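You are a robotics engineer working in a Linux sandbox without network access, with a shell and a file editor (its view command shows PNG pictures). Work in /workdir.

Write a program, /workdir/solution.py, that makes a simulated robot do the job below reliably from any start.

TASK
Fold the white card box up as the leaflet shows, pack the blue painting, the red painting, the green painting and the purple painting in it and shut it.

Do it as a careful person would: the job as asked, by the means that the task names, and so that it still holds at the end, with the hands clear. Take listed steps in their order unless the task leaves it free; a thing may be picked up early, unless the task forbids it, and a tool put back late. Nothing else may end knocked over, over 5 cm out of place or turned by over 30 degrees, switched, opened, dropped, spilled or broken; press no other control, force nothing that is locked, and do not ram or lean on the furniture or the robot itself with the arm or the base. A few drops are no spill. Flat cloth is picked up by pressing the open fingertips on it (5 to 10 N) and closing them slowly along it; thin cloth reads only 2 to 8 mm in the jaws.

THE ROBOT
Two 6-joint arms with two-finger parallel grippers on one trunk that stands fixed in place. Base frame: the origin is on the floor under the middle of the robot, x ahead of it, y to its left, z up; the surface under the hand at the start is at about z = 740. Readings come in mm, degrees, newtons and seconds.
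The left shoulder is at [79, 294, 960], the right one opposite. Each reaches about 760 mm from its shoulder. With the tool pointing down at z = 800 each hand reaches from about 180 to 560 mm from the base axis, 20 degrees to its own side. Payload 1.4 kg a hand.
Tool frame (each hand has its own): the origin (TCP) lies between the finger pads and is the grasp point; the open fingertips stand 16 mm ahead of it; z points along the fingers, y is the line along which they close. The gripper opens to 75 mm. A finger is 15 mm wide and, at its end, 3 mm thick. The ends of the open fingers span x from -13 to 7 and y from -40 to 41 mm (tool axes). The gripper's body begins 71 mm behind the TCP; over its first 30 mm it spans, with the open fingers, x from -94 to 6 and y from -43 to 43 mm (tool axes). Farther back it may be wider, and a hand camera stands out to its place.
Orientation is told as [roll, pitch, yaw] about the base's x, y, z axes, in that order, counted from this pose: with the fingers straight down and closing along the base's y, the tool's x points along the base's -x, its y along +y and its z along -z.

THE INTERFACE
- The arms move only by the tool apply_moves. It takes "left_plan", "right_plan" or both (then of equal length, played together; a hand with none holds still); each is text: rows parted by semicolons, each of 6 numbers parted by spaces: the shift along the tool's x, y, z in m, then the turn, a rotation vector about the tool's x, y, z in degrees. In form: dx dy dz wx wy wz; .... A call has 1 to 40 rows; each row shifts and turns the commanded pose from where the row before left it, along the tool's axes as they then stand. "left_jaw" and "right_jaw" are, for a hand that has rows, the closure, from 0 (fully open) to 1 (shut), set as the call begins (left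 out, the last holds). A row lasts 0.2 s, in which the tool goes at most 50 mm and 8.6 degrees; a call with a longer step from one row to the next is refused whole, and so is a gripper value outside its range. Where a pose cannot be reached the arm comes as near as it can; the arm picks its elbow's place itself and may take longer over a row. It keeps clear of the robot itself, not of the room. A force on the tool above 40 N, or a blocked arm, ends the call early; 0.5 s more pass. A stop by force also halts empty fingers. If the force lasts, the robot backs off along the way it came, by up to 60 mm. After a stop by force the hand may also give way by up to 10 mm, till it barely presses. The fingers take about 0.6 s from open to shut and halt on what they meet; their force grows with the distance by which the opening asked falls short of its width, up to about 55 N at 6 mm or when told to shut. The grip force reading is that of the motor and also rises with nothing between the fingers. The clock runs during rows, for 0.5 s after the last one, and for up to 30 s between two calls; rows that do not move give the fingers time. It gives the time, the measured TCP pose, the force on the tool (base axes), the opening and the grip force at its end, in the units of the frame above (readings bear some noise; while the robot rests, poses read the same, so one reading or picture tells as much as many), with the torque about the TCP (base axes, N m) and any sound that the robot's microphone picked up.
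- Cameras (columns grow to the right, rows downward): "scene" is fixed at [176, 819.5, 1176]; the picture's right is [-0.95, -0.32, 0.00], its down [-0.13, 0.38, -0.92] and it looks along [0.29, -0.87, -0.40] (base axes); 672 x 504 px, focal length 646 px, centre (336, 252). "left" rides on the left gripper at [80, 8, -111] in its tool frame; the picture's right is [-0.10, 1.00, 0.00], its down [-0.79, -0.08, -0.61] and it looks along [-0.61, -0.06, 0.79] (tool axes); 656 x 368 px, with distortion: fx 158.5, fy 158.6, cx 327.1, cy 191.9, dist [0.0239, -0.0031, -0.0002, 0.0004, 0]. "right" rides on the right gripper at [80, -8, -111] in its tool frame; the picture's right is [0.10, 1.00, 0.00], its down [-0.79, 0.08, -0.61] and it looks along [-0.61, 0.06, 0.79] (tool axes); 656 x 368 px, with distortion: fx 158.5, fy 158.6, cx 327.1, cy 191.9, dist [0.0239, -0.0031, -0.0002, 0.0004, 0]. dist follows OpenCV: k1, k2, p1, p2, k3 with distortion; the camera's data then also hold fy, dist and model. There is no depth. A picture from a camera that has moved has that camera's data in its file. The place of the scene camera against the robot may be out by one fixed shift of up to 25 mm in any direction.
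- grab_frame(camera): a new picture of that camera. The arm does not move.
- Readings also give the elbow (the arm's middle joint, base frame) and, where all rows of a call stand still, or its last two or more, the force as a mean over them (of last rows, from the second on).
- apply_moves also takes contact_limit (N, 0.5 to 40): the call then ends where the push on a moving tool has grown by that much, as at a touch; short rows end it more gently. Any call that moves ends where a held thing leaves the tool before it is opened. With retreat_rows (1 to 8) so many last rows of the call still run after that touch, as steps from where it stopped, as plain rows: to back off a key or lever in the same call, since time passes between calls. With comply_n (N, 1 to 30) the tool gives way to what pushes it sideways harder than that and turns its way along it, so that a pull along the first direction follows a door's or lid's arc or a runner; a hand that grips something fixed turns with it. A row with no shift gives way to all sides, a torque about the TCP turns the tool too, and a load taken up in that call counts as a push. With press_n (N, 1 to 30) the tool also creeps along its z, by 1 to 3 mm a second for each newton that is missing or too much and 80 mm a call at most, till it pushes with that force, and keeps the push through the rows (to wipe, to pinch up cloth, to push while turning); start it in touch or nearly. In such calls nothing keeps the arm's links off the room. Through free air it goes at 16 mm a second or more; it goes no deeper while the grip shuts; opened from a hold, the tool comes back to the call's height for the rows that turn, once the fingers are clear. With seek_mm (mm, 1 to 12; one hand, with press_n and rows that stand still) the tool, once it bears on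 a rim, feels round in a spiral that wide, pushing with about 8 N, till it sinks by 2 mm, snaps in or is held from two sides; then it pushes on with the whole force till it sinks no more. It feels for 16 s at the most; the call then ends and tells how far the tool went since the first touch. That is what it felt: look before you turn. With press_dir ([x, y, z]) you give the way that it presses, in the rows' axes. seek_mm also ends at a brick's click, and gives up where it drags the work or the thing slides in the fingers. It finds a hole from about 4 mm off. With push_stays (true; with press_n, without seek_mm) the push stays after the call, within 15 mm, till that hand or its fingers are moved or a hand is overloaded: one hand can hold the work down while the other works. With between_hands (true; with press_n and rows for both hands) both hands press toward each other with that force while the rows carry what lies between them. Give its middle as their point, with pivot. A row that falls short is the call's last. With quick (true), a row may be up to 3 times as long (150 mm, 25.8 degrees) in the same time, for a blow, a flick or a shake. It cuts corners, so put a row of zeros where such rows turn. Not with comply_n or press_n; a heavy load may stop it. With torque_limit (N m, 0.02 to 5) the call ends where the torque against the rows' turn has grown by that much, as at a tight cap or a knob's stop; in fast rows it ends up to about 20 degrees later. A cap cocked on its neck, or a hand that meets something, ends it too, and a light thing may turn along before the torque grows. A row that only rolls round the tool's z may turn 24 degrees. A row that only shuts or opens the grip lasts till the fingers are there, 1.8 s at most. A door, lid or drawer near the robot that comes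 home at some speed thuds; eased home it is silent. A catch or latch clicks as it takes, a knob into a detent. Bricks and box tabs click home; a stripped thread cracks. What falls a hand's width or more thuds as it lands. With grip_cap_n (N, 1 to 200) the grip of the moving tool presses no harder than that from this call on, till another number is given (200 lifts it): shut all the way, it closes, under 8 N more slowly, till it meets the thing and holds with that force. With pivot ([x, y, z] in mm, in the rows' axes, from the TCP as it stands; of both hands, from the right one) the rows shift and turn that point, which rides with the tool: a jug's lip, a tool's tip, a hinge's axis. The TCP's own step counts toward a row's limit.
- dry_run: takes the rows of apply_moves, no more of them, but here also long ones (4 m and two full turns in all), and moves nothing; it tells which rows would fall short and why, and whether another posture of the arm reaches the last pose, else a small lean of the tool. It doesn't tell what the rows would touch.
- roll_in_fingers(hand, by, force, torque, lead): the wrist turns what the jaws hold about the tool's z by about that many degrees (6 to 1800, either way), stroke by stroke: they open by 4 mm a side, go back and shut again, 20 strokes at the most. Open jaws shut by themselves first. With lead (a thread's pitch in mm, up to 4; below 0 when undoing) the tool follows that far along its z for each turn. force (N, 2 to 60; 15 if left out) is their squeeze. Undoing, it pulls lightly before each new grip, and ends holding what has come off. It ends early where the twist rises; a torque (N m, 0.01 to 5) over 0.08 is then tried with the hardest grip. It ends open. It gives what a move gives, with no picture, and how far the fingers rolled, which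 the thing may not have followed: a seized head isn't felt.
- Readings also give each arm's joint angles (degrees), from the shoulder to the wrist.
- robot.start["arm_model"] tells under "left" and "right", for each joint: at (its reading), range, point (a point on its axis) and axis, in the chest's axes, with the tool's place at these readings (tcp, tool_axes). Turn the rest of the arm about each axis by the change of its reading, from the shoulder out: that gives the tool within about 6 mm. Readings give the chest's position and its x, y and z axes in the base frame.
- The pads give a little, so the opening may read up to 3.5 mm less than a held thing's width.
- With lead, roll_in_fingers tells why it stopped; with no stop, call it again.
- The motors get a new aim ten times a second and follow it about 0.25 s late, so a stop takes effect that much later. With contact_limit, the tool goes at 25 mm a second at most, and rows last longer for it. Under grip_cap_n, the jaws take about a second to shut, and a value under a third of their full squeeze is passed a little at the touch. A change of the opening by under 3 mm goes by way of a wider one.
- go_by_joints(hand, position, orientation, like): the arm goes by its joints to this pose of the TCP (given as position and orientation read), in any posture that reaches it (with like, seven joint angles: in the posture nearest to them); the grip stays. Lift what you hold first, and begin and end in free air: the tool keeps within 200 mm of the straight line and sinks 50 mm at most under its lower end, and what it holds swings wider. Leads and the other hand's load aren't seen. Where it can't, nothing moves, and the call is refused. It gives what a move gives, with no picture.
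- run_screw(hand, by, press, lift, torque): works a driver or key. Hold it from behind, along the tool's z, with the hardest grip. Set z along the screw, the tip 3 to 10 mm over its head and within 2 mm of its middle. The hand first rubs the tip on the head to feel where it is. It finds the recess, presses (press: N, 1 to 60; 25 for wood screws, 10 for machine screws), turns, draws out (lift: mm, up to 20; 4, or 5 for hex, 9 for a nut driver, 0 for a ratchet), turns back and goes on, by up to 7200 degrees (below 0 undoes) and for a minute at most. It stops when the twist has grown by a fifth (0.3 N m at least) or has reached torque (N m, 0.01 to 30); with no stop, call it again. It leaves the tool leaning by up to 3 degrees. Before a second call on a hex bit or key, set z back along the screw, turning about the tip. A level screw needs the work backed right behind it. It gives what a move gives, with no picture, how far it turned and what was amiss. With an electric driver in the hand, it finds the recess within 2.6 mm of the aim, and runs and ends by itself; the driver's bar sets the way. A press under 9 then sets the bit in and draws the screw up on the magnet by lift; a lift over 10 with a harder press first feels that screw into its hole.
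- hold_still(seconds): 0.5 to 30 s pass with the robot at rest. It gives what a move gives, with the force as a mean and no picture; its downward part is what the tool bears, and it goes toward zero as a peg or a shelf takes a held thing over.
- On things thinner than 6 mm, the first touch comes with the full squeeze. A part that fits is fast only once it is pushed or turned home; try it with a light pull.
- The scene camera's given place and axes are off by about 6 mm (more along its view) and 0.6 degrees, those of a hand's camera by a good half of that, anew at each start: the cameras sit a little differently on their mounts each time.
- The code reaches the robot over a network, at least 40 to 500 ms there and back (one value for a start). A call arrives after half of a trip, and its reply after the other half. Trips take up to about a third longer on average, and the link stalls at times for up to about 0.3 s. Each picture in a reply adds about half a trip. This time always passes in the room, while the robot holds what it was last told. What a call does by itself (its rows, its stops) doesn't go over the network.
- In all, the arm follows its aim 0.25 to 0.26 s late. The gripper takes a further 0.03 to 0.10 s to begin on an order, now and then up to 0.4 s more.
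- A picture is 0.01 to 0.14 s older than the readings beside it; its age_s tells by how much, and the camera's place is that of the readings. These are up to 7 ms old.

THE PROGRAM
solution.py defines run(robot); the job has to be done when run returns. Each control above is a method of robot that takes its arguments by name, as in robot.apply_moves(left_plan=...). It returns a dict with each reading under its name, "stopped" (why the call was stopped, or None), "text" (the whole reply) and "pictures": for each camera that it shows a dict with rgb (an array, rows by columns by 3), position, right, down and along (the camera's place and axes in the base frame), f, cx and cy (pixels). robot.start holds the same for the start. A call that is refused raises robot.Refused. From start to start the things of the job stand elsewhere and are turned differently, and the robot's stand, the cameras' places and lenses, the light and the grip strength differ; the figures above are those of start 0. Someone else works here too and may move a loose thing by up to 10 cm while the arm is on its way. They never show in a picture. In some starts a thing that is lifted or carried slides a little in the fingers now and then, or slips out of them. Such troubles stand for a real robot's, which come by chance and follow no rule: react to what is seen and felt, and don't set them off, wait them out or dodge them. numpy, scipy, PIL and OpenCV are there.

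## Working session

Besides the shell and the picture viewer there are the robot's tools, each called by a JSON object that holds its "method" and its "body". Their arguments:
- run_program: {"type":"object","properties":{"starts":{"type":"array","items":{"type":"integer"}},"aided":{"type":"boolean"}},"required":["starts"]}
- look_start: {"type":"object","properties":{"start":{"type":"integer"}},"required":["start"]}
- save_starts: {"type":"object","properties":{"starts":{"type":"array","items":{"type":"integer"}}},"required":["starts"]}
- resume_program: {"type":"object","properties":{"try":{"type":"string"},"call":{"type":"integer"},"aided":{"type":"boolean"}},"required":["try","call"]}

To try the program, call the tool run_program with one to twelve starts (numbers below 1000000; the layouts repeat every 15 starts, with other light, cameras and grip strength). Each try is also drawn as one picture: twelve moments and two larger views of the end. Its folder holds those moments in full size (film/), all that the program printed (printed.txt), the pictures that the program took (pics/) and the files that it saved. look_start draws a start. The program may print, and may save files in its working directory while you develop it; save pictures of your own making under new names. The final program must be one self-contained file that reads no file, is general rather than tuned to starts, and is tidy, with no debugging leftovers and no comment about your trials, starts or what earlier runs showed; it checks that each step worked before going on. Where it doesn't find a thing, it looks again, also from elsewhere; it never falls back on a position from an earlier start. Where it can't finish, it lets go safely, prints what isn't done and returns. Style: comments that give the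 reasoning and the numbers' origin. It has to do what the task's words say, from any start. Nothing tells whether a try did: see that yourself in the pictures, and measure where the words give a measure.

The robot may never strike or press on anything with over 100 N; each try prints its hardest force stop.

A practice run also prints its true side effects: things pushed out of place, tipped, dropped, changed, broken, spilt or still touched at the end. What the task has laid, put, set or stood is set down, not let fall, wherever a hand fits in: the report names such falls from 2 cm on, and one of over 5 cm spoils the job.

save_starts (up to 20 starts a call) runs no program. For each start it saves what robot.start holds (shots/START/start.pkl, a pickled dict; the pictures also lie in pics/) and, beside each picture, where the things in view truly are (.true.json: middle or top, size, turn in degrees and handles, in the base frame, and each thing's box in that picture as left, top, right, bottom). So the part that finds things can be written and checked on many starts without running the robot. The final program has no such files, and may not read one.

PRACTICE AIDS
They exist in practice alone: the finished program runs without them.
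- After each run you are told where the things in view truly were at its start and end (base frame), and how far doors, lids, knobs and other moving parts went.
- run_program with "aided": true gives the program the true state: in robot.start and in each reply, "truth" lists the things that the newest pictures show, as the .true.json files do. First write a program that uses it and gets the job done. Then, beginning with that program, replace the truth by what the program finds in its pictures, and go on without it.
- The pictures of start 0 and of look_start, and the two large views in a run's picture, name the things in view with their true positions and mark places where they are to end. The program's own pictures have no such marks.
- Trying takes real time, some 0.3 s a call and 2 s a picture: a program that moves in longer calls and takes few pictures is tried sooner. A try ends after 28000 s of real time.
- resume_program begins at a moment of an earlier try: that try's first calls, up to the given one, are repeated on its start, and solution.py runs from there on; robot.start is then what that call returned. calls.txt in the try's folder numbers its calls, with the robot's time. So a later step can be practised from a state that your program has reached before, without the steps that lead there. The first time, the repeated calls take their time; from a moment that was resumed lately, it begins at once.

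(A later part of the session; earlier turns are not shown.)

```bash
cd /workdir/dev; cat p_cal.py p_lid.py p_script.py p_dev.py e31.py
```

```text
# ---------------------------------------------------------------- calibration

def find_blank(views):
    """The flat blank's rough place from whichever of these pictures shows it best."""
    best = (0.0, None)
    for view in views:
        score, B = match_blank(view, (450, 0), 260, np.arange(0, 360, 6), scale=8.0)
        score, B = match_blank(view, B[:2, 3], 16, yaw_of(B) + np.arange(-6, 6.1, 1.5))
        C, _, support, _ = fit_edges(view, inv(B) @ view.pose, {}, np.diag([2, 2, 2, 12, 12, 12.0]) ** 2, reaches=(10, 7, 4, 2))
        fraction, hits = share(support)
        if fraction > 0.6 and hits * fraction > best[0]:
            best = (hits * fraction, level_pose(view.pose, C))
    return best[1]


def level_pose(camera, C):
    """The pose on the bench of a frame in which the camera stands at C."""
    R = rot(Z, yaw_of(camera @ inv(C)))
    return tf(R, [*(camera[:3, 3] - R @ C[:3, 3])[:2], TABLE])


def solve_arms(rig, B, sightings):
    """Both arms' errors and the blank's place, from each hand's poses as seen against the blank."""
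    spread = np.tile([1.0, 1.0, 1.0, 3, 3, 3, 0.4, 0.4, 0.4, 8, 8, 4], 2)

    def place(x):
        return nudge(B, np.array([0, 0, x[24], x[25], x[26], 0]))

    def misses(x):
        out = [x[:24] / spread, x[24:] / 100]
        for hand, links, seen in sightings:
            k = 12 * HANDS.index(hand)
            T, S = rig[hand].model(links, x[k:k + 12]), place(x) @ seen
            out += [(T[:3, 3] - S[:3, 3]) / 0.6, rotvec(T[:3, :3] @ S[:3, :3].T) / 0.15]
        return np.concatenate(out)
    start = np.r_[rig['left'].errors, rig['right'].errors, 0, 0, 0]
    x = least_squares(misses, start, max_nfev=6).x
    fit = least_squares(misses, x, loss='soft_l1', f_scale=2.0, max_nfev=6)
    rig['left'].errors, rig['right'].errors = fit.x[:12], fit.x[12:24]
    return place(fit.x), np.abs(fit.fun[27:]).reshape(-1, 6).max(1)


def calibrate(rig, B):
    """Each hand looks at the flat blank from several postures; returns the blank's place."""
    sightings = []
    for hand in HANDS:
        arm, s = rig[hand], SIGN[hand]
        rig.fly({h: PARK[h] for h in HANDS if h != hand}, {h: 75 for h in HANDS})
        middle = ap(B, [0, 10, 0])
        heading = np.degrees(np.arctan2(*(middle - arm_base(hand))[1::-1]))
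        marks, seen = [], []
        for k, (ahead, aside, height, turn, pitch, roll) in enumerate(SURVEY):
            R = rot(Z, heading)
            G = nearest_reachable(arm, tf(R @ tool([0, 0, 0], s * turn, pitch, s * roll)[:3, :3], middle + R @ [ahead, s * aside, height]))
            rig.fly({hand: G})
            view = rig.look(hand)
            marks.append(fingertips(view, arm.mount))
            guess = B
            if k == 0:
                guess = match_blank(view, B[:2, 3], 60, yaw_of(B) + np.arange(-12, 12.1, 2))[1]
            C, _, support, _ = fit_edges(view, inv(guess) @ view.pose, {}, np.diag([3, 3, 3, 10, 10, 10.0]) ** 2, reaches=(16, 12, 8, 5, 3, 2, 2))
            say('survey', hand, k, share(support), marks[-1] is not None)
            if share(support)[0] > 0.7 and share(support)[1] > 50:
                seen.append((arm.links, C))
                B = solve_arms(rig, B, sightings + [(hand, links, C @ inv(arm.mount)) for links, C in seen])[0]
        marks = [m for m in marks if m is not None]
        if len(marks) < 2 or len(seen) < 4:
            raise Trouble('the blank was not seen well enough')
        rays = view.rays(np.median(marks, 0)) @ arm.mount[:3, :3].T
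        across = [np.eye(3) - np.outer(r, r) / (r @ r) for r in rays]
        arm.mount[:3, 3] = np.linalg.solve(sum(across), sum(A @ mark for A, mark in zip(across, TIP_MARKS)))
        sightings += [(hand, links, C @ inv(arm.mount)) for links, C in seen]
        B, misses = solve_arms(rig, B, sightings)
        say('cal', hand, arm.errors, arm.mount[:3, 3], misses, B[:3, 3], yaw_of(B), arm.band, arm.bias)
    return B


def nearest_reachable(arm, G, room=5.0):
    """G, drawn toward the arm and leant outward until the joints have room."""
    out = (G[:3, 3] - arm_base(arm.hand)) * [1, 1, 0]
    out /= np.linalg.norm(out)
    for k in range(25):
        T = shifted(about(np.cross(out, Z), 2.0 * k, G[:3, 3]) @ G, -2.0 * k * out)
        if arm.joints(T)[1] >= room:
            break
    return T


PARK = {hand: tool([300, -330 * SIGN[hand], 900], 20 * SIGN[hand]) for hand in HANDS}
SURVEY = [(-20, 0, 140, 0, 0, 0), (10, -70, 70, -70, 0, 0), (-40, -90, 60, -20, -5, 25), (-50, 0, 60, 0, -15, 0),
          (-10, 90, 60, 30, 0, -25), (10, 40, 70, 75, 5, 0), (50, 0, 80, 0, 22, 0)]

    def raise_back(self, end=88.0):
        """Lifts the lid, drives the shut fingers along the bench under the back wall's top and pushes it up."""
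        frame = self.crease('back')
        hand = self.nearer(frame)
        s = station(self.rig[hand], frame, 0, [((215, 0, 6), 52), (on_lid(10, 40, 100), 52), ((40, 0, 3), 50), (behind(end), 50)])
        self.begin(hand, 0, [s.pose([215, 0, 56], 52), s.pose(on_lid(10, 40, 100), 52), s.pose(behind(end), 50)], [(0, 0), (0, -10), (0, -20)], coming=[{'back': a, 'lid': 30} for a in np.linspace(40, end, 7)])
        self.rig.move({hand: s.pose([215, 0, 8], 52)}, mm=8)
        self.work(hand, s.at([180, 0, 7], 52, -1.5 * X), mm=5)
        self.work(hand, [s.at(on_lid(wall, lid, r), 52, force * unit(wall + lid + 90)) for wall, lid, r, force in ((2, 12, 128, 1), (6, 30, 118, 1.2), (9, 50, 100, 1.4), (10, 62, 80, 1.8), (10, 63, 45, 2.5), (10, 60, 25, 2.5))], mm=7)
        self.work(hand, [s.at([58, 0, 12], 50, -X), s.at([56, 0, 2], 50, -X - Z)], mm=6, rest=1)
        self.work(hand, s.at([42, 0, 2], 50, -4 * X - 2 * Z), mm=3, rest=1)
        self.push_back(s, end)

    def push_back(self, s, end):
        hand = s.arm.hand
        self.sweep(s, lambda a: (behind(a), 50), lambda a: np.interp(a, [14, 50], [4, 5.5]) * unit(max(140, a + 90)), 5, end)
        self.work(hand, [s.at(behind(65), 50, 2 * unit(155)), s.at(behind(45), 50), s.at([70, 0, 25], 52), s.at([130, 0, 45], 52), s.at([150, 0, 90], 45)], mm=7)
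        self.let_go()

    def shut(self):
        """One hand props the front wall while the other brings the back wall and the lid over; then the first tucks the flap in."""
        back, front = self.crease('back'), self.crease('front')
        rear = self.nearer(back)
        fore, wall, lid = other(rear), self.angles['back'], self.angles['lid']
        first = on_lid(wall, lid, 52)
        k = station(self.rig[rear], back, 57, [((200, 0, 110), 52, -1), (first, 52, -1), (on_lid(90, 84, 42), 40, -1), (on_lid(90, 90, 42), 30, -1)])
        f = station(self.rig[fore], front, 0, [((30, 0, 80), 45), ((4, 0, 28), 45), ((20, 0, 31), 8)])
        self.rig.travel({rear: k.pose([200, 0, 110], 52, -1), fore: f.pose([30, 0, 80], 45)}, {rear: k.gap - 2, fore: 0})
        peek(self)
        self.rig.move({rear: [k.pose(first + 70 * X, 52, -1), k.pose(first + 12 * X, 52, -1)], fore: [f.pose([15, 0, 25], 45), f.pose([6, 0, 22], 45)]}, mm=9)
        for b, a, r, force, lean in ((0.7 * wall + 27, lid + 6, 52, 0.8, 52), (0.35 * wall + 58, lid + 13, 52, 1.6, 50), (90, lid / 2 + 32, 50, 2.6, 46), (90, 58, 47, 3.5, 44), (90, 73, 44, 4.5, 42), (90, 84, 42, 6, 40)):
            push = force * unit(max(180, b + a + 80))
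            self.rig.move({rear: k.at(on_lid(b, a, r), lean, push, -1), fore: f.at([3.5, 0, 22], 45, push[0] * X)}, mm=5, rest=1)
        self.rig.move({rear: k.at(on_lid(90, 84, 42), 40, -7 * Z, -1), fore: f.at([10, 0, 22], 45)}, mm=4)
        self.rig.move({fore: [f.at([45, 0, 25], 40), f.at([36, 0, 29], 8)]}, mm=9)
        self.tuck_flap(k, f)

    def tuck_flap(self, k, f):
        rear, fore = k.arm.hand, f.arm.hand
        peek(self)
        prop = k.tip()
        say('prop', prop)
        for x, z, lean, force, lift, press in ((22, 30, 8, 0, 0, 7), (17, 30, 8, 1.5, 0, 6), (13, 38, 8, 2.5, 3, 4), (7, 48, 9, 3, 6, 3), (-2, 50, 12, 3.5, 8, 2.5), (-10, 50, 15, 4, 9, 2.5), (-12, 50, 16, 4.5, 9, 2.5)):
            slid = k.tip()[0] - 1.5
            self.rig.move({fore: f.at([x - slid, 0, z], lean, -force * X), rear: k.at(prop, 40 + lift, -press * Z - 0.6 * force * X)}, mm=4, rest=1)
        for lift, press in ((5, 7), (1, 10), (-3, 13)):
            slid = k.tip()[0] - 1.5
            self.rig.move({fore: f.at([-9 - slid, 0, 50], 17, -4 * X + Z), rear: k.at(prop, 40 + lift, -press * Z - 2.5 * X)}, mm=4, deg=3, rest=1)
        self.rig.move({fore: [f.at([8, 0, 56], 17), f.at([50, 0, 80], 17)], rear: k.at(prop, 37, -13 * Z)}, mm=6)
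        self.rig.move({rear: k.at(prop, 34, -15 * Z)}, mm=4, rest=1)
        self.rig.move({rear: [k.at(prop + 3 * X, 40), k.at([20, 0, 60], 40), k.at([60, 0, 120], 30)]}, mm=8)
def script(job, first=0, last=None):
    def park():
        for c,hand,t in (('blue','left',pose(330,410,0)),('green','left',pose(440,410,0)),('red','right',pose(330,-410,0)),('purple','right',pose(440,-410,0))):
            job.shift_painting(hand,true_painting(job,c),t,25)
    def need(k,v): assert DEV.get('mock') or job.angles[k]>v,(k,job.angles[k])
    fold=job.fold
    def pack():
        for c,hand,x,z in (('blue','left',-33,3),('red','right',33,3),('green','left',-33,19),('purple','right',33,19)):
            job.shift_painting(hand,true_painting(job,c),job.B@tf(rot(Z,90),[x,2,z]),62)
    steps=[('park',park,{}),
      ('crackR',lambda:job.crack('sideR','sideL',43.1,183),dict(sideR=6)),
      ('crackL',lambda:job.crack('sideL','sideR',43.1,183),dict(sideL=6)),
      ('sideR',lambda:fold('sideR',43.1,4.0,148,[(-48.5,0)]),dict(sideR=81)),
      ('sideL',lambda:fold('sideL',43.1,4.0,148,[(48.5,0)]),dict(sideL=81)),
      ('carryR',lambda:job.carry(pose(450,50,-122)),{}),
      ('earR',lambda:job.tuck('earR'),dict(earR=85)),
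      ('heelR',lambda:job.tuck('heelR',175),dict(heelR=92)),
      ('carryL',lambda:job.carry(pose(450,-50,-58)),{}),
      ('earL',lambda:job.tuck('earL'),dict(earL=85)),
      ('heelL',lambda:job.tuck('heelL',175),dict(heelL=92)),
      ('carryH',lambda:job.carry(pose(420,80,-65)),{}),
      ('heave',lambda:job.heave('front',[(30,-86),(45,-86)],'left','sideL',20),dict(front=7)),
      ('carryF',lambda:job.carry(pose(385,-50,5)),{}),
      ('crease',job.crease_roll,dict(front=14,top=44,inner=2)),
      ('roll',job.roll_front,dict(front=89,top=89,inner=90,sideR=89,sideL=89)),
      ('carryW',lambda:job.carry(pose(310,0,-90)),{}),
      ('crackwR',lambda:job.crack('wingR','wingL',35.2,174,189),dict(wingR=6)),
      ('crackwL',lambda:job.crack('wingL','wingR',35.2,174,189),dict(wingL=6)),
      ('wingR',lambda:fold('wingR',35.2,4.4,174,[(-48,189)],189),dict(wingR=95)),
      ('wingL',lambda:fold('wingL',35.2,4.4,174,[(48,189)],189),dict(wingL=95)),
      ('carryP',lambda:job.carry(pose(430,-180,18)),{}),
      ('heaveP',lambda:job.heave('flap',[(x,254) for x in (-30,0,30)],'right','sideL',20,42),dict(flap=10)),
      ('flap',lambda:fold('flap',35.7,3.6,100,[(x,160) for x in (-30,0,30)],0,8),dict(flap=47)),
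      ('back',job.raise_back,dict(back=38,lid=17)),
      ('carryK',lambda:job.carry(pose(420,0,-90)),{}),
      ('pack',pack,{}),
      ('carryS',lambda:job.carry(pose(400,-40,0)),{}),
      ('shut',job.shut,dict(back=89,lid=89,flap=87))]
    names=[s[0] for s in steps]
    for tag,do,want in steps[names.index(first) if first else 0:]:
        DEV['tag']=tag; do(); upd(job,**want); say('== done',tag,DEV['calls'])
        if tag==last: return
        for k,v in want.items():
            if k!='inner' or v>10: need(k,v-max(4,v/5) if v>10 else 2)

import pickle, os
np.set_printoptions(precision=1, suppress=True, linewidth=250)
LOG = open('log.txt', 'w')
DEV = {'n': 0, 'truth': {}, 'calls': 0, 'tag': '', 'quiet': False}
def say(*a):
    import re
    print(re.sub(r'\[ +', '[', re.sub(r' +', ' ', ' '.join(str(round(x, 2) if isinstance(x, float) else x) for x in a))), file=LOG, flush=True)
class Spy:
    def __init__(s, robot):
        s.r = robot; s.start = robot.start; s.Refused = robot.Refused; s.keep(robot.start)
    def keep(s, r):
        for t in r.get('truth', []) or []: DEV['truth'][t['name'].replace('white card box ', '')] = t
        DEV['fresh'] = [t['name'].replace('white card box ', '') for t in r.get('truth', []) or []]
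        if 'left_position' in r: DEV['last'] = {k: v for k, v in r.items() if k not in ('pictures', 'truth')}
    def __getattr__(s, k):
        def f(**kw):
            r = getattr(s.r, k)(**kw); DEV['calls'] += 1; s.keep(r)
            if k == 'grab_frame': DEV['pic'] = r['pictures'][kw['camera']]
            return r
        return f
TRUE_NAME = {'front wall': 'front', 'wall top': 'top', 'inner wall': 'inner', 'back wall': 'back', 'lid': 'lid', 'lid flap': 'flap'}
for _s, _t in (('left', 'L'), ('right', 'R')):
    TRUE_NAME.update({_s + ' side': 'side' + _t, _s + ' front ear': 'ear' + _t, _s + ' back ear': 'heel' + _t, _s + ' lid wing': 'wing' + _t})
def true_angles():
    return {TRUE_NAME[k]: t['now'] for k, t in DEV['truth'].items() if 'now' in t and k in TRUE_NAME}
def true_box():
    b = DEV['truth']['white card box']; return tf(rot(Z, b['yaw']), [*b['centre'][:2], TABLE])
def moved(k, v):
    seen = DEV.setdefault('shown', {})
    if abs(seen.get(k, 0) - v) < 0.9: return False
    seen[k] = v; return True
def changed(text):
    b = DEV['truth']['white card box']; v = np.r_[b['centre'], b['yaw'], b['tilt']]
    if np.abs(v - DEV.get('boxv', 0)).max() < 1.9: return ''
    DEV['boxv'] = v; return text
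def truth_line():
    if 'white card box' not in DEV['truth']: return ''
    b = DEV['truth']['white card box']; fresh = [TRUE_NAME.get(k) for k in DEV['fresh']]
    return ' '.join('%s%s=%.1f' % (k, '' if k in fresh else '?', v) for k, v in true_angles().items() if moved(k, v)) + changed(' box(%.0f %.0f %.0f y%.0f t%.0f)' % (*b['centre'], b['yaw'], b['tilt']))
def note(rig, plans, reply):
    save_state(rig, DEV['calls'])
    extra = [l for l in reply['text'].split('\n') if not l.startswith(('stops so far', 'time_s', 'left_', 'right_', 'left joints', 'right joints', 'chest'))]
    if not DEV['quiet']:
        Bi = inv(DEV['job'].B if 'job' in DEV and DEV['job'].B is not None else DEV.get('B', np.eye(4)))
        R = Bi[:3, :3]; r0 = lambda v: np.round(v).astype(int); line = truth_line()
        if line.strip() or not DEV.get('brief'):
            say('#%d' % DEV['calls'], DEV['tag'], *['%s%s e%s F%s w%.0f' % (h[0], r0(ap(Bi, rig[h].pose[:3, 3])), r0(R @ (rig[h].pose[:3, 3] - rig[h].goal[:3, 3])), r0(R @ rig[h].force), rig[h].width) for h in plans if not (DEV.get('job') and DEV['job'].held and DEV['job'].held[0] == h and len(plans) > 1)], line)
    if extra: say('   TEXT #%d' % DEV['calls'], str(extra)[:200])
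def check(hand, q, room):
    if room < 0 and DEV.get('warned') != DEV['calls']:
        DEV['warned'] = DEV['calls']; say('   REACH', hand, q, room)
def shot(rig, camera, view):
    job = DEV.get('job'); save_state(rig, DEV['calls'])
    pickle.dump(dict(pic=DEV['pic'], cam=camera, pose=view.pose, tag=DEV['tag'], truth=dict(DEV['truth']), ang=true_angles(), fresh=[TRUE_NAME.get(k) for k in DEV['fresh']],
                     B=job.B if job else DEV.get('B'), est=dict(job.angles) if job else None, tips={h: rig[h].pose for h in HANDS}, widths={h: rig[h].width for h in HANDS}), open('snap_%03d.pkl' % DEV['calls'], 'wb'))
    line = truth_line()
    if not DEV['quiet'] and (line.strip() or not DEV.get('brief')): say('#%d look' % DEV['calls'], camera, line)
def save_state(rig, name):
    os.makedirs('st', exist_ok=True); job = DEV.get('job')
    pickle.dump(dict(arms={h: rig[h].__dict__ for h in HANDS}, truth=DEV['truth'], calls=DEV['calls'], B=DEV.get('B'), job={k: v for k, v in job.__dict__.items() if k not in ('rig', 'robot')} if job else None), open('st/%s.pkl' % name, 'wb'))
def load_state(robot, run, call):
    import glob
    d = pickle.load(open(glob.glob('/workdir/runs/%03d_*/st/%d.pkl' % (run, call))[0], 'rb')); rig = Rig.__new__(Rig); rig.robot = robot; rig.heard = ''; rig.arms = {}
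    for h in HANDS:
        rig.arms[h] = Arm.__new__(Arm); rig.arms[h].__dict__.update(d['arms'][h]); rig.arms[h].push = np.r_[rig.arms[h].push, 0, 0, 0][:6]
    DEV['truth'] = {**d['truth'], **DEV['truth']}; DEV['calls'] = d['calls']
    return rig, d
def clearance(rig, qs):
    cmd = {h: q + rig[h].effort(q, p) / STIFFNESS for h, (q, p) in qs.items()}; qs = {h: v[0] for h, v in qs.items()}
    cam = min(ap(forward(h, qs[h])[0], [(105, 0, -108), (-94, 43, -71), (-94, -43, -71)])[:, 2].min() for h in HANDS) - TABLE
    return min(apart(qs), apart(cmd)), cam, min(trunk_room(h, Q[h]) for h in HANDS for Q in (qs, cmd)), min((np.minimum(Q[h] - LIMITS[:, 0], LIMITS[:, 1] - Q[h])).min() for h in HANDS for Q in (qs, cmd)), min(Q[h][2] - 28.8 for h in HANDS for Q in (qs, cmd))
_play = Rig.play
def play(self, plans, jaws=None, **o):
    n = max(len(p) for p in plans.values())
    g = np.min([clearance(self, {h: plans[h][min(i, len(plans[h]) - 1)] if h in plans else (self[h].aim, self[h].push) for h in HANDS}) for i in list(range(0, n, 2)) + [n - 1]], 0)
    M = DEV.setdefault('min', {}); M[DEV['tag']] = np.minimum(g, M.get(DEV['tag'], 999))
    if g[0] < 12 or g[1] < 12 or g[2] < 10:
        qs = {h: plans[h][-1] if h in plans else (self[h].aim, self[h].push) for h in HANDS}
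        D = cdist(*(balls(h, qs[h][0] + self[h].effort(*qs[h]) / STIFFNESS) for h in HANDS)) - BALLS[:, 4] - BALLS[:, 4:]
        i, j = np.unravel_index(D.argmin(), D.shape)
        say('   CLOSE hands %.0f body-table %.0f trunk %.0f' % tuple(g[:3]), DEV['tag'], DEV['calls'], BALLS[i].astype(int), BALLS[j].astype(int))
    return _play(self, plans, jaws, **o)
Rig.play = play
def true_painting(job, colour):
    t = DEV['truth'][colour + ' painting']
    return job.true0 @ tf(rot(Z, t['yaw']), [*t['centre'][:2], t['foot_top_z'][0]])
def pose(x, y, yaw, z=0):
    return tf(rot(Z, yaw), [x, y, TABLE + z])
def upd(job, **fake):
    B, old = job.B, job.angles; truth_update(job)
    if DEV.get('mock'): job.B, job.angles = B, {**old, **fake}
def look(job):
    job.rig.look('scene')
def peek(job, hands=HANDS):
    if not DEV.get('mock'):
        for h in hands: job.rig.look(h)
        job.rig.look('scene')
def truth_update(job):
    look(job); job.angles = {k: v for k, v in true_angles().items()}
    if 'true0' not in job.__dict__: job.true0 = job.B @ inv(true_box())
    job.B = job.true0 @ true_box()
def resume(robot, run, call):
    robot = Spy(robot); rig, d = load_state(robot, run, call); job = DEV['job'] = Job(rig, d['B'])
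    job.__dict__.update(d['job'] or {})
    return rig, job

def script(job, first=0):
    def park():
        for c,hand,t in (('blue','left',pose(330,410,0)),('green','left',pose(440,410,0)),('red','right',pose(330,-410,0)),('purple','right',pose(440,-410,0))):
            job.shift_painting(hand,true_painting(job,c),t,25)
    def need(k,v): assert DEV.get('mock') or job.angles[k]>v,(k,job.angles[k])
    def fold(*a): job.fold(*a); job.let_go()
    steps=[('park',park,{}),
      ('crackR',lambda:job.crack('sideR','sideL',43.1,183),dict(sideR=6)),
      ('crackL',lambda:job.crack('sideL','sideR',43.1,183),dict(sideL=6)),
      ('sideR',lambda:fold('sideR',43.1,4.8,148,[(-48.5,0)]),dict(sideR=81)),
      ('sideL',lambda:fold('sideL',43.1,4.8,148,[(48.5,0)]),dict(sideL=81)),
      ('carryR',lambda:job.carry(pose(450,50,-122)),{}),
      ('earR',lambda:job.tuck('earR'),dict(earR=85)),
      ('heelR',lambda:job.tuck('heelR',175),dict(heelR=92)),
      ('carryL',lambda:job.carry(pose(450,-50,-58)),{}),
      ('earL',lambda:job.tuck('earL'),dict(earL=85)),
      ('heelL',lambda:job.tuck('heelL',175),dict(heelL=92)),
      ('carryH',lambda:job.carry(pose(420,80,-65)),{}),
      ('heave',lambda:job.heave('front',[(30,-86),(45,-86)],'left','sideL',20),dict(front=7)),
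      ('carryF',lambda:job.carry(pose(385,-50,5)),{}),
      ('crease',job.crease_roll,dict(front=14,top=44,inner=2)),
      ('roll',job.roll_front,dict(front=89,top=89,inner=90,sideR=89,sideL=89)),
      ('carryW',lambda:job.carry(pose(310,0,-90)),{}),
      ('crackwR',lambda:job.crack('wingR','wingL',35.2,174,189),dict(wingR=6)),
      ('crackwL',lambda:job.crack('wingL','wingR',35.2,174,189),dict(wingL=6)),
      ('wingR',lambda:fold('wingR',35.2,5.5,174,[(-48,189)],189),dict(wingR=95)),
      ('wingL',lambda:fold('wingL',35.2,5.5,174,[(48,189)],189),dict(wingL=95)),
      ('carryP',lambda:job.carry(pose(430,-180,18)),{}),
      ('heaveP',lambda:job.heave('flap',[(x,263) for x in (-30,0,30)],'right','sideL',20,50),dict(flap=15)),
      ('flap',lambda:fold('flap',35.7,5,98,[(x,160) for x in (-30,0,30)],0,22),dict(flap=47)),
      ('back',job.raise_back,dict(back=44,lid=28))]
    names=[s[0] for s in steps]
    for tag,do,want in steps[names.index(first) if first else 0:]:
        DEV['tag']=tag; do(); upd(job,**want); say('== done',tag,DEV['calls'])
        for k,v in want.items():
            if k!='inner' or v>10: need(k,v-max(4,v/5) if v>10 else 2)
def run(robot):
    DEV['brief']=True
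    if DEV.get('mock'):
        rig,job=resume(robot,12,31)
    else:
        robot=Spy(robot); rig=Rig(robot)
        B=find_blank([View(p) for p in robot.start['pictures'].values()]); DEV['B']=B
        B=calibrate(rig,B); job=DEV['job']=Job(rig,B)
    upd(job); script(job)
```

```bash
cd /workdir/dev; cat p_fold.py
```

```text
# ---------------------------------------------------------------- folding

def unit(deg):
    return np.array([np.cos(np.radians(deg)), 0.0, np.sin(np.radians(deg))])


def on_lid(wall, lid, r):
    """A point on the outside of the lid, r beyond its crease (r < 0: on the back wall), in the frame of the back wall's crease."""
    slope = wall + lid * (r > 0)
    return CARD / 2 * (Z + unit(slope - 90)) + 43.3 * unit(wall) + r * unit(slope)


def behind(wall):
    """Where shut fingertips touch the back wall's outside, just under its top."""
    return CARD / 2 * Z + 39 * unit(wall) + np.interp(wall, [40, 80], [6, 4]) * unit(wall - 90)


def other(hand):
    return HANDS[1 - HANDS.index(hand)]


class Station:
    """A hand at work across a crease. Its frame has x outward over the flat panel, y along the crease and z up."""

    def __init__(self, arm, frame, gap, flip, pitch=0.0):
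        self.arm, self.frame, self.gap, self.flip, self.pitch = arm, frame, gap, flip, pitch

    def pose(self, p, lean=0.0, finger=1.0):
        """The outer (1) or inner (-1) fingertip at p, the fingers pointing inward by `lean` degrees."""
        R = rot(Y, lean) @ rot(Z, 90 + 180 * self.flip) @ rot(Y, -self.pitch) @ DOWN
        corner = 6.0 * np.clip(self.pitch / 5, -1, 1)
        return self.frame @ tf(R, p - R @ [corner, (1 if self.flip else -1) * finger * self.gap / 2, 0])

    def tip(self, finger=1.0):
        corner = 6.0 * np.clip(self.pitch / 5, -1, 1)
        return ap(inv(self.frame) @ self.arm.pose, [corner, (1 if self.flip else -1) * finger * self.gap / 2, 0])

    def at(self, p, lean=0.0, push=(0, 0, 0), finger=1.0):
        T = self.pose(np.asarray(p, float), lean, finger)
        force = self.frame[:3, :3] @ push
        return T, np.r_[force, np.cross(ap(self.frame, p) - T[:3, 3], force)]


def station(arm, frame, gap, places, pitch=0.0):
    """The way round, and the least change of pitch, at which the arm reaches all these (place, lean)."""
    def merit(s):
        room = min(arm.room(s.pose(np.array(p, float), *rest)) for p, *rest in places)
        return min(room, 10) - 0.1 * abs(s.pitch - pitch) + 0.01 * min(room, 40)
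    return max((Station(arm, frame, gap, flip, p) for flip in (False, True) for p in range(-10, 36, 5)), key=merit)


def hand_room(T, gap, panels):
    """How far the hand at T stays from these panels."""
    P, least = ap(T, np.vstack(hand_parts(gap))), 50.0
    for into, low, high in panels:
        Q = ap(into, P)
        least = min(least, np.linalg.norm(Q - np.clip(Q, low, high), axis=1).min())
    return least


class Job:
    def __init__(self, rig, B):
        self.rig, self.B, self.angles = rig, B, {}
        self.held = None

    def crease(self, name, along=0.0):
        parent, point, axis = PANELS[name][:3]
        flat = tf(np.array([np.cross(Z, axis), -axis, Z]).T, np.array([*point, 0]) + np.abs(axis) * along)
        return self.B @ frames(self.angles)[parent] @ flat

    def spots(self, frame, across, along):
        """A grid of places in a crease's frame, in the floor's coordinates."""
        return [ap(inv(self.B) @ frame, [u, v, 0])[:2] for u in across for v in along]

    def nearer(self, frame):
        """The hand on whose side the frame's x points."""
        return 'left' if frame[1, 0] > 0 else 'right'

    def standing(self, coming=()):
        """For each panel that stands up, now or at one of the `coming` sets of angles: the move into its frame, and its bounds there."""
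        out = {}
        for change in ({}, *coming):
            for name, F in frames({**self.angles, **change}).items():
                outline = np.array(PANELS[name][3])
                if ap(F, np.c_[outline, 0 * outline[:, 0]])[:, 2].max() > 15:
                    out[name, F.tobytes()] = (inv(self.B @ F), np.r_[outline.min(0), CARD / 2], np.r_[outline.max(0), CARD / 2])
        return list(out.values())

    def stance(self, hand, poses, busy, force, coming):
        """Of these poses for a pressing hand, the one with most room to the other arm on its way, the joints' ends and the walls."""
        arm, push, panels = self.rig[hand], -force * np.r_[Z, 0, 0, 0], self.standing(coming)
        busy = np.array([balls(other(hand), self.rig[other(hand)].joints(T)[0]) for T in busy])

        def merit(T):
            q, room = arm.joints(T)
            if room < 3:
                return room - 100
            told = q + arm.effort(q, push) / STIFFNESS
            gaps = [(cdist(balls(hand, j), busy.reshape(-1, 3)) - BALLS[:, 4:] - np.tile(BALLS[:, 4], len(busy))).min() for j in (q, told)]
            room = min(room, inverse(hand, forward(hand, told)[0])[1], arm.room(shifted(T, 70 * Z)))
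            least = min(*gaps, 3 * room, trunk_room(hand, told), 45, 25 + 100 * (arm.hardest(T) / force - 1))
            return min(least, 3 * hand_room(T, 0, panels) - 6) + 10 * -T[2, 2]
        T = max(poses, key=merit)
        say('hold', ap(inv(self.B), T[:3, 3]), merit(T))
        return shifted(T, Z * (6 * abs(T[2, 0]) + 3 * abs(T[2, 1])))

    def bear_down(self, hand, T, force):
        force = min(force, self.rig[hand].hardest(T))
        say('force', force)
        push = -force * np.r_[Z, 0, 0, 0]
        self.rig.move({hand: [shifted(T, 20 * Z), shifted(T, 3 * Z)]}, mm=9)
        self.rig.move({hand: [(T, push * 2 / force), (T, push)]}, mm=3)
        self.held = (hand, T, push)

    def begin(self, hand, gap, path, spots, force=20.0, coming=()):
        """Brings a hand to the start of its path, and presses the other one's shut fingers on one of the spots."""
        holder = other(hand)
        tilts = [np.eye(3)] + [rot(rot(Z, a + yaw_of(self.B)) @ X, lean) for a in range(0, 360, 45) for lean in (15, 28)]
        heading = np.degrees(np.arctan2(*(self.B[:3, 3] - arm_base(holder))[1::-1]))
        T = self.stance(holder, (tf(tilt @ rot(Z, heading + turn) @ DOWN, ap(self.B, [*spot, CARD])) for spot in spots for turn in range(-90, 91, 30) for tilt in tilts), path, force, coming)
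        self.rig.travel({hand: path[0], holder: shifted(T, 60 * Z)}, {hand: gap, holder: 0})
        peek(self)
        self.bear_down(holder, T, force)

    def work(self, hand, path, jaws=None, **options):
        """Moves one hand while the other leans against half of its sideways push."""
        path = path if isinstance(path, list) else [path]
        holder, T, push = self.held
        return self.rig.move({hand: path, holder: [(T, push - np.r_[0.5 * w[1][:2], 0, 0, 0, 0]) for w in path]}, None if jaws is None else {hand: jaws}, **options)

    def let_go(self):
        holder, T, push = self.held
        self.rig.move({holder: [(T, 0.1 * push), shifted(T, 8 * Z), shifted(T, 20 * Z)]}, mm=5)
        self.rig.move({holder: shifted(T, 70 * Z)}, mm=15)
        self.held = None

    def sweep(self, s, place, need, start, end):
        """Pushes a panel round its crease, aiming a short stride ahead of the fingertip and as hard as it takes.

        For the angle a, place(a) gives the tip's place and the hand's lean, and need(a) the expected force. Returns the angle reached.
        """
        a, extra, tries = start, np.zeros(3), 0
        while a < end - 5 and tries < 4:
            aim = min(end, a + np.interp(a, [10, 70], [13, 20]))
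            p, lean = place(aim)
            T, push = s.at(p, lean, need((a + aim) / 2) + extra)
            self.work(s.arm.hand, (T, s.arm.bearable(s.arm.joints(T)[0], push, stuck=True)), mm=5, deg=4, rest=1)
            tip = s.tip()
            passed = [b for b in np.arange(start, aim + 40) if (tip - place(b)[0]) @ need(b) >= 0]
            reached = max(passed, default=start)
            extra = (0.5 if reached > a + 8 else 0.9) * extra + [0.14, 0, 0.3] * (p - tip)
            say('     sweep', aim, reached, p - tip, extra)
            a, tries = (reached, 0) if reached > a + 2 else (a, tries + 1)
        return a

    def crack(self, name, opposite, edge, width, along=0.0, top=33.0, squeeze=8.0):
        """Holds one panel flat and lifts the edge of the opposite one, so that the card between turns up."""
        frame, reach, lean = self.crease(opposite, along), edge + width, 8
        hand = self.nearer(frame)

        def arc(a, squeeze, out=0.0):
            return s.at((reach + out) * unit(a) - width * X, lean, min(a / 15, 1) * 250 / reach * unit(a + 90) - squeeze * unit(a))
        s = station(self.rig[hand], frame, 45, [((edge + 10, 0, 0), lean), (reach * unit(top) - width * X, lean)])
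        self.begin(hand, s.gap, [s.pose([edge + 9, 0, 50], lean), arc(0, 0)[0], arc(top, 0)[0]], self.spots(frame, [-width - 0.7 * edge], [0]))
        self.rig.move({hand: [s.at([edge + 9, 0, 20], lean), s.at([edge + 9, 0, 5], lean)]}, mm=9)
        self.rig.move({hand: s.at([edge + 9, 0, 0], lean, -2.5 * Z)}, mm=3)
        self.work(hand, s.at([edge, 0, 0], lean, -4 * Z - 4 * X), mm=3, rest=1)
        self.work(hand, s.at([edge, 0, 0], lean, -4 * Z - squeeze * X), mm=3)
        reached = 0.0
        for a, pace in ((0.06, 3), (0.3, 7), (0.52, 8), (0.75, 8), (1, 8)):
            self.work(hand, arc(a * top, squeeze), mm=pace)
            x, _, z = s.tip() + width * X
            if np.hypot(x, z) < reach - 18:
                self.work(hand, s.at((x - width, 0, z + 15), lean), mm=10)
                break
            reached = np.degrees(np.arctan2(z, x))
        else:
            self.work(hand, [arc(0.7 * top, squeeze), arc(0.4 * top, squeeze), arc(0.35 * top, 0, 3), arc(0.35 * top, 0, 16)], mm=10)
        self.let_go()
        say('crack', name, reached)
        return reached

    def fold(self, name, edge, strength, end, spots, along=0.0, lean=8.0):
        """Scoops up a cracked panel and presses it over to `end` degrees."""
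        frame = self.crease(name, along)
        hand = self.nearer(frame)

        def ramp(a):
            """The panel's edge rides up the finger's pad. The tip stays low, where the panel cannot give way all at once."""
            return CARD / 2 * (Z - unit(a + 90)) + edge * unit(a) - np.interp(a, [5, 22, 55], [3, 4.5, edge - 15]) * unit(58), 32

        def place(a):
            return CARD / 2 * (Z - unit(a + 90)) + np.interp(a, [100, 130], [edge - 11, edge - 9]) * unit(a), np.interp(a, [55, 80], [32, lean])

        def need(a):
            return strength * unit(np.interp(a, [55, 180], [150, 260]))
        s = station(self.rig[hand], frame, 30, [((edge + 9, 0, 0), 32), place(end)])
        self.begin(hand, s.gap, [s.pose([edge + 9, 0, 50], 32), s.pose(*place(90)), s.pose(*place(end))], spots)
        self.rig.move({hand: [s.at([edge + 9, 0, 20], 32), s.at([edge + 9, 0, 5], 32)]}, mm=9)
        self.rig.move({hand: s.at([edge + 9, 0, 1.5], 32, -1.5 * Z)}, mm=3)
        self.work(hand, s.at([edge - 3, 0, 1.5], 32, -strength * X - Z), mm=3.5, rest=1)
        reached = self.sweep(s, ramp, lambda a: 1.8 * strength * unit(np.interp(a, [15, 35], [152, 166])), 8, 55)
        if reached > 40:
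            self.work(hand, [s.at(*ramp(55), need(55)), s.at(*place(60), need(60))], mm=4)
            reached = self.sweep(s, place, need, 60, end)
        if reached > 160:
            self.work(hand, s.at(*place(end), 3 * need(end)), rest=1)
        back = [s.at(*place(a), 0.5 * need(a) * max(0, 1 - k / 3)) for k, a in enumerate(np.arange(reached - 18, 0.45 * reached, -18))]
        p = place(0.45 * reached)[0]
        self.work(hand, back + [s.at(p, lean), s.at(p + 40 * Z + 10 * X, lean)], mm=7)
        self.let_go()

    def tuck(self, name, end=164.0):
        """Grips an ear and turns it about its crease until it nearly meets its side wall."""
        side, (_, y), axis = PANELS[name][:3]
        frame = self.crease(side)
        hand, r = self.nearer(frame), 44 if name.startswith("ear") else 41
        way = np.sign(y * frame[:3, 1] @ self.B[:3, 1])
        s = Station(self.rig[hand], frame, 0, way < 0, 15)
        flat, wall = s.pose(np.array([2.0, way * (abs(y) + r), 23]), 4), self.B @ frames({side: 86})[side]

        def turned(e):
            return wall @ about(axis, e, [0, y, CARD / 2]) @ inv(wall) @ flat
        first = self.angles.get(name, 0.0)
        spots = self.spots(frame, [-125, -150], -way * np.array([0, 35, 105, 140])) + self.spots(frame, [-170], -way * np.array([105, 140]))
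        self.begin(hand, 30, [shifted(turned(first), 45 * Z)] + [turned(e) for e in np.linspace(first, end, 9)], spots, 18)
        self.rig.move({hand: turned(first)}, mm=9)
        self.rig.move({hand: turned(first)}, {hand: 0}, rest=3, grip_cap_n=25)
        self.rig.move({hand: [turned(e) for e in np.linspace(first, end, 12)[1:]]}, mm=8, deg=7.5, rest=2)
        self.rig.move({hand: [turned(e) for e in np.linspace(end, 92, 6)[1:]]}, mm=8, deg=7.5)
        self.drop_wall(hand, turned(92))
        self.let_go()

    def take_wall(self, s, moves=(), spots=None):
        """Grips the wall at a station, with the other hand holding one of the spots if any are given; returns the hand's pose."""
        hand, G = s.arm.hand, s.pose(np.array([2 + s.gap / 2, 0, 18]), 4)
        if spots:
            self.begin(hand, s.gap, [shifted(G, 50 * Z)] + [M @ G for M in moves], spots)
        else:
            self.rig.travel({hand: shifted(G, 50 * Z), other(hand): PARK[other(hand)]}, {hand: s.gap})
            peek(self, [hand])
        self.rig.move({hand: G}, mm=8)
        self.rig.move({hand: G}, {hand: 0}, rest=4, grip_cap_n=20)
        return G

    def handle(self, moves, hands=HANDS, sides=('sideR', 'sideL'), along=0.0):
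        """The station at a side wall from which an arm best follows these moves of the box, and its joints' room."""
        def room(s):
            G = s.pose(np.array([2 + s.gap / 2, 0, 18]), 4)
            return min(s.arm.room(T) for T in [shifted(G, 50 * Z)] + [M @ G for M in moves] + [shifted(moves[-1] @ G, 50 * Z)])
        options = [Station(self.rig[hand], self.crease(side, along), 36, flip, pitch) for hand in hands for side in sides for flip in (False, True) for pitch in (0, 12, 24)]
        s = max(options, key=lambda s: min(room(s), 25) - 0.4 * s.pitch)
        return s, room(s)

    def drop_wall(self, hand, G):
        self.rig.move({hand: G}, {hand: 30}, rest=1, grip_cap_n=200)
        self.rig.move({hand: G @ tf(None, -50 * Z)}, mm=12)

    def carry(self, target):
        """Slides the box to the target by a side wall, in two stages if no arm reaches all the way."""
        moves = [blend(self.B, target, t) @ inv(self.B) for t in np.linspace(0, 1, 7)]
        s, room = self.handle(moves)
        if room < 5 and abs(wrap(yaw_of(target) - yaw_of(self.B))) > 30:
            self.carry(blend(self.B, target, 0.5))
            return self.carry(target)
        G, hand = self.take_wall(s), s.arm.hand
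        self.rig.move({hand: [M @ G for M in moves[1:]]}, mm=10, deg=3.5)
        self.drop_wall(hand, moves[-1] @ G)
        self.B = target

    def heave(self, name, spots, hand, side, along, top=34.0):
        """Holds a panel flat at one of the spots and turns the tray up about that panel's crease, by a side wall."""
        frame = self.crease(name)
        moves = [frame @ about(Y, a, CARD / 2 * Z) @ inv(frame) for a in (0, top / 2, top)]
        G = self.take_wall(self.handle(moves, [hand], [side], along)[0], moves, spots)
        lever = np.linalg.norm(ap(inv(frame), G[:3, 3])[[0, 2]])

        def turned(a):
            M = frame @ about(Y, a, CARD / 2 * Z) @ inv(frame)
            return M @ G, (M[:3, 2] * (260 / lever + 0.4) + M[:3, :3] @ frame[:3, 0]) * min(a / 15, 1)
        self.work(hand, [turned(a * top) for a in (0.33, 0.67, 1)], mm=8, deg=3, rest=1)
        self.work(hand, [turned(a * top) for a in (0.67, 0.4)] + [(turned(0.3 * top)[0], np.zeros(3))], mm=8, deg=3)
        self.let_go()
        self.rig.move({hand: G}, mm=6, deg=3)
        self.drop_wall(hand, G)

    def front_station(self):
        frame = self.crease('front')
        hand = self.nearer(frame)
        s = station(self.rig[hand], frame, 30, [((100, 0, 0), 15), ((0, 0, 80), 5), ((45, 0, 15), -15)])
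        s.frame = shifted(frame, 8 * s.pose(np.zeros(3))[:3, 0] * [1, 1, 0])
        return s, hand

    def hold_for_front(self, s, path):
        self.begin(s.arm.hand, s.gap, path, [(x, y) for x in (-40, 0, 40) for y in (35, 50)])

    def crease_roll(self):
        """Lifts the front upright, grips its end and swings it back down, so that the wall's top creases bend; then presses them flat."""
        (s, hand), edge = self.front_station(), 91.3
        self.hold_for_front(s, [s.pose([edge + 10, 0, 50], 15), s.pose([0, 0, 80], 8), s.pose([15, 0, 58], 0), s.pose([34, 0, 3], -25, -1), s.pose([-20, 0, 50], 20, -1), s.pose([0, 0, 5], 0)])
        self.rig.move({hand: [s.at([edge + 10, 0, 20], 15), s.at([edge + 10, 0, 2], 15)]}, mm=8)
        for part in ((6,), (18, 30), (42, 54), (66, 78)):
            self.work(hand, [s.at(edge * unit(a) - [2.5, 0, min(10, 4 + a / 2)], np.interp(a, [50, 90], [15, 8]), min(a / 18, 1) * 2.6 * unit(a + 90) - np.interp(a, [30, 70], [3.5, 0]) * unit(a)) for a in part], mm=6, rest=1)
        s.gap = 16

        def bent(front, lean, force):
            return s.at(1.5 * Z + 34 * unit(front) + 1.5 * unit(front + 90), lean, force * unit(0.7 * front - 90), -1)
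        self.work(hand, s.at([-8, 0, 60], 4, -3 * X, -1), s.gap, mm=6)
        self.work(hand, s.at([-6, 0, 35], 0, -2 * X, -1), mm=6)
        s.gap = 20
        self.work(hand, [bent(*p) for p in ((72, -6, 1.5), (60, -12, 4), (45, -16, 8), (30, -20, 11), (15, -24, 13), (0, -25, 15))], s.gap, mm=4, rest=1)
        s.gap = 40
        self.work(hand, [bent(10, -5, 5), bent(25, 5, 0), s.at([25, 0, 50], 15, finger=-1), s.at([35, 0, 85], 20, finger=-1)], s.gap, mm=7)

    def roll_front(self):
        """Sweeps the inner wall over with the inner fingertip, the outer finger following to back the front wall, and pinches the two."""
        s, hand = self.front_station()
        s.gap = 40

        def touch(front, bend, r=29.0):
            return 1.5 * Z + 43.2 * unit(front) + 6.5 * unit(front + min(bend - 8, 90)) + r * unit(front + bend) + np.interp(bend, [60, 120], [4.5, 1.5]) * unit(front + bend - 90)
        first = touch(self.angles['front'], self.angles['inner'] + self.angles['top']) + 18 * X
        path = [s.pose(first + 45 * Z, 20, -1), s.pose(first, 20, -1), s.pose(touch(70, 70), 20, -1), s.pose(touch(90, 170), 0, -1)]
        if self.held:
            self.rig.move({hand: path[0]}, {hand: s.gap})
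        else:
            self.hold_for_front(s, path)
        self.rig.move({hand: path[1]}, mm=9)
        for front, bend, lean, force, way in ((45, 56, 20, 1.5, 180), (65, 68, 20, 3, 205), (78, 80, 20, 4.5, 232), (86, 92, 18, 6, 255), (89, 104, 14, 7.5, 268)):
            self.work(hand, s.at(touch(front, bend), lean, force * unit(way), -1), mm=4, rest=1)
        self.pinch_front(s, hand)

    def pinch_front(self, s, hand):
        s.gap = 32
        self.work(hand, [s.at([1.5, 0, z], lean, -8 * Z - X) for z, lean in ((31, 6), (25, 0))], s.gap, mm=4, rest=1)
        s.gap = 15
        self.work(hand, s.at([1.5, 0, 22], 0, -8 * Z - X), 0, mm=4, rest=3)
        s.gap = 29
        self.work(hand, [s.at([1.5, 0, z], 0, -press * Z - X) for z, press in ((20, 7), (5, 5))], s.gap, mm=4, rest=1)
        s.gap = 9.5
        self.work(hand, s.at([1.5, 0, 6], 0, -X), 0, mm=4, rest=3)
        self.seat_front(s, hand)

    def seat_front(self, s, hand):
        """Slides the lightly shut fingers down the wall until its tabs click, and presses them home."""
        self.rig.heard = ''
        for _ in range(3):
            self.work(hand, s.at([1.5, 0, 14], 0, 4 * Z), 0, mm=3, rest=2, grip_cap_n=9)
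            self.work(hand, s.at([1.5, 0, 3], 0, -18 * Z), 0, mm=3, rest=2, grip_cap_n=18)
            if 'click' in self.rig.heard:
                break
        wall, s.gap = s.tip(0)[0], 22
        self.work(hand, [s.at([wall, 0, z], 0, finger=0) for z in (6, 60)], s.gap, mm=9, grip_cap_n=200)
        s.gap = 4
        self.work(hand, [s.at([wall - 2, 0, z], 0, -press * Z, 0) for z, press in ((56, 0), (48, 1), (46, 26))], s.gap, mm=3, rest=1)
        self.work(hand, [s.at([wall - 2, 0, z], 0, finger=0) for z in (46, 75)], mm=8)
        self.let_go()

    def grasp(self, hand, P, target):
        """The hand's poses for taking a painting from P and leaving it at the target, leaning no more than the reach asks."""
        def best_way_round(T, pitch, roll):
            ways = [T @ tool([0, 0, 3 + 6 * unit(abs(pitch))[2] + 25 * unit(abs(roll))[2]], flip, pitch, roll) for flip in (0, 180)]
            return max(((min(self.rig[hand].room(shifted(G, h * Z)) for h in (0, 50)), G) for G in ways), key=lambda way: way[0])

        def option(pitch, roll):
            (a, G), (b, end) = best_way_round(P, pitch, roll), best_way_round(target, pitch, roll)
            return min(a, b, 6) - 0.08 * abs(pitch) - 0.5 * abs(roll), G, end
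        return max((option(p, r) for p in range(-30, 41, 10) for r in range(-12, 13, 4)), key=lambda o: o[0])[1:]

    def shift_painting(self, hand, P, target, height):
        G, end = self.grasp(hand, P, target)
        self.rig.travel({hand: shifted(G, 50 * Z), other(hand): PARK[other(hand)]}, {hand: 72})
        peek(self, [hand])
        self.rig.move({hand: shifted(G, 20 * Z)}, mm=10)
        self.rig.settle(hand, within=1.5)
        self.rig.move({hand: G}, mm=6)
        self.rig.move({hand: G}, {hand: 0}, rest=4, grip_cap_n=25)
        say('grip', self.rig[hand].width)
        lift = [shifted(T, Z * (height + TABLE - Q[2, 3])) for T, Q in ((G, P), (end, target))]
        self.rig.move({hand: lift[0]}, mm=10)
        self.rig.fly({hand: lift[1]})
        self.rig.move({hand: [shifted(end, 4 * Z), (end, -2 * Z)]}, mm=6)
        self.rig.move({hand: end}, {hand: 60}, rest=1, grip_cap_n=200)
        self.rig.move({hand: shifted(end, 55 * Z)}, mm=12)
```

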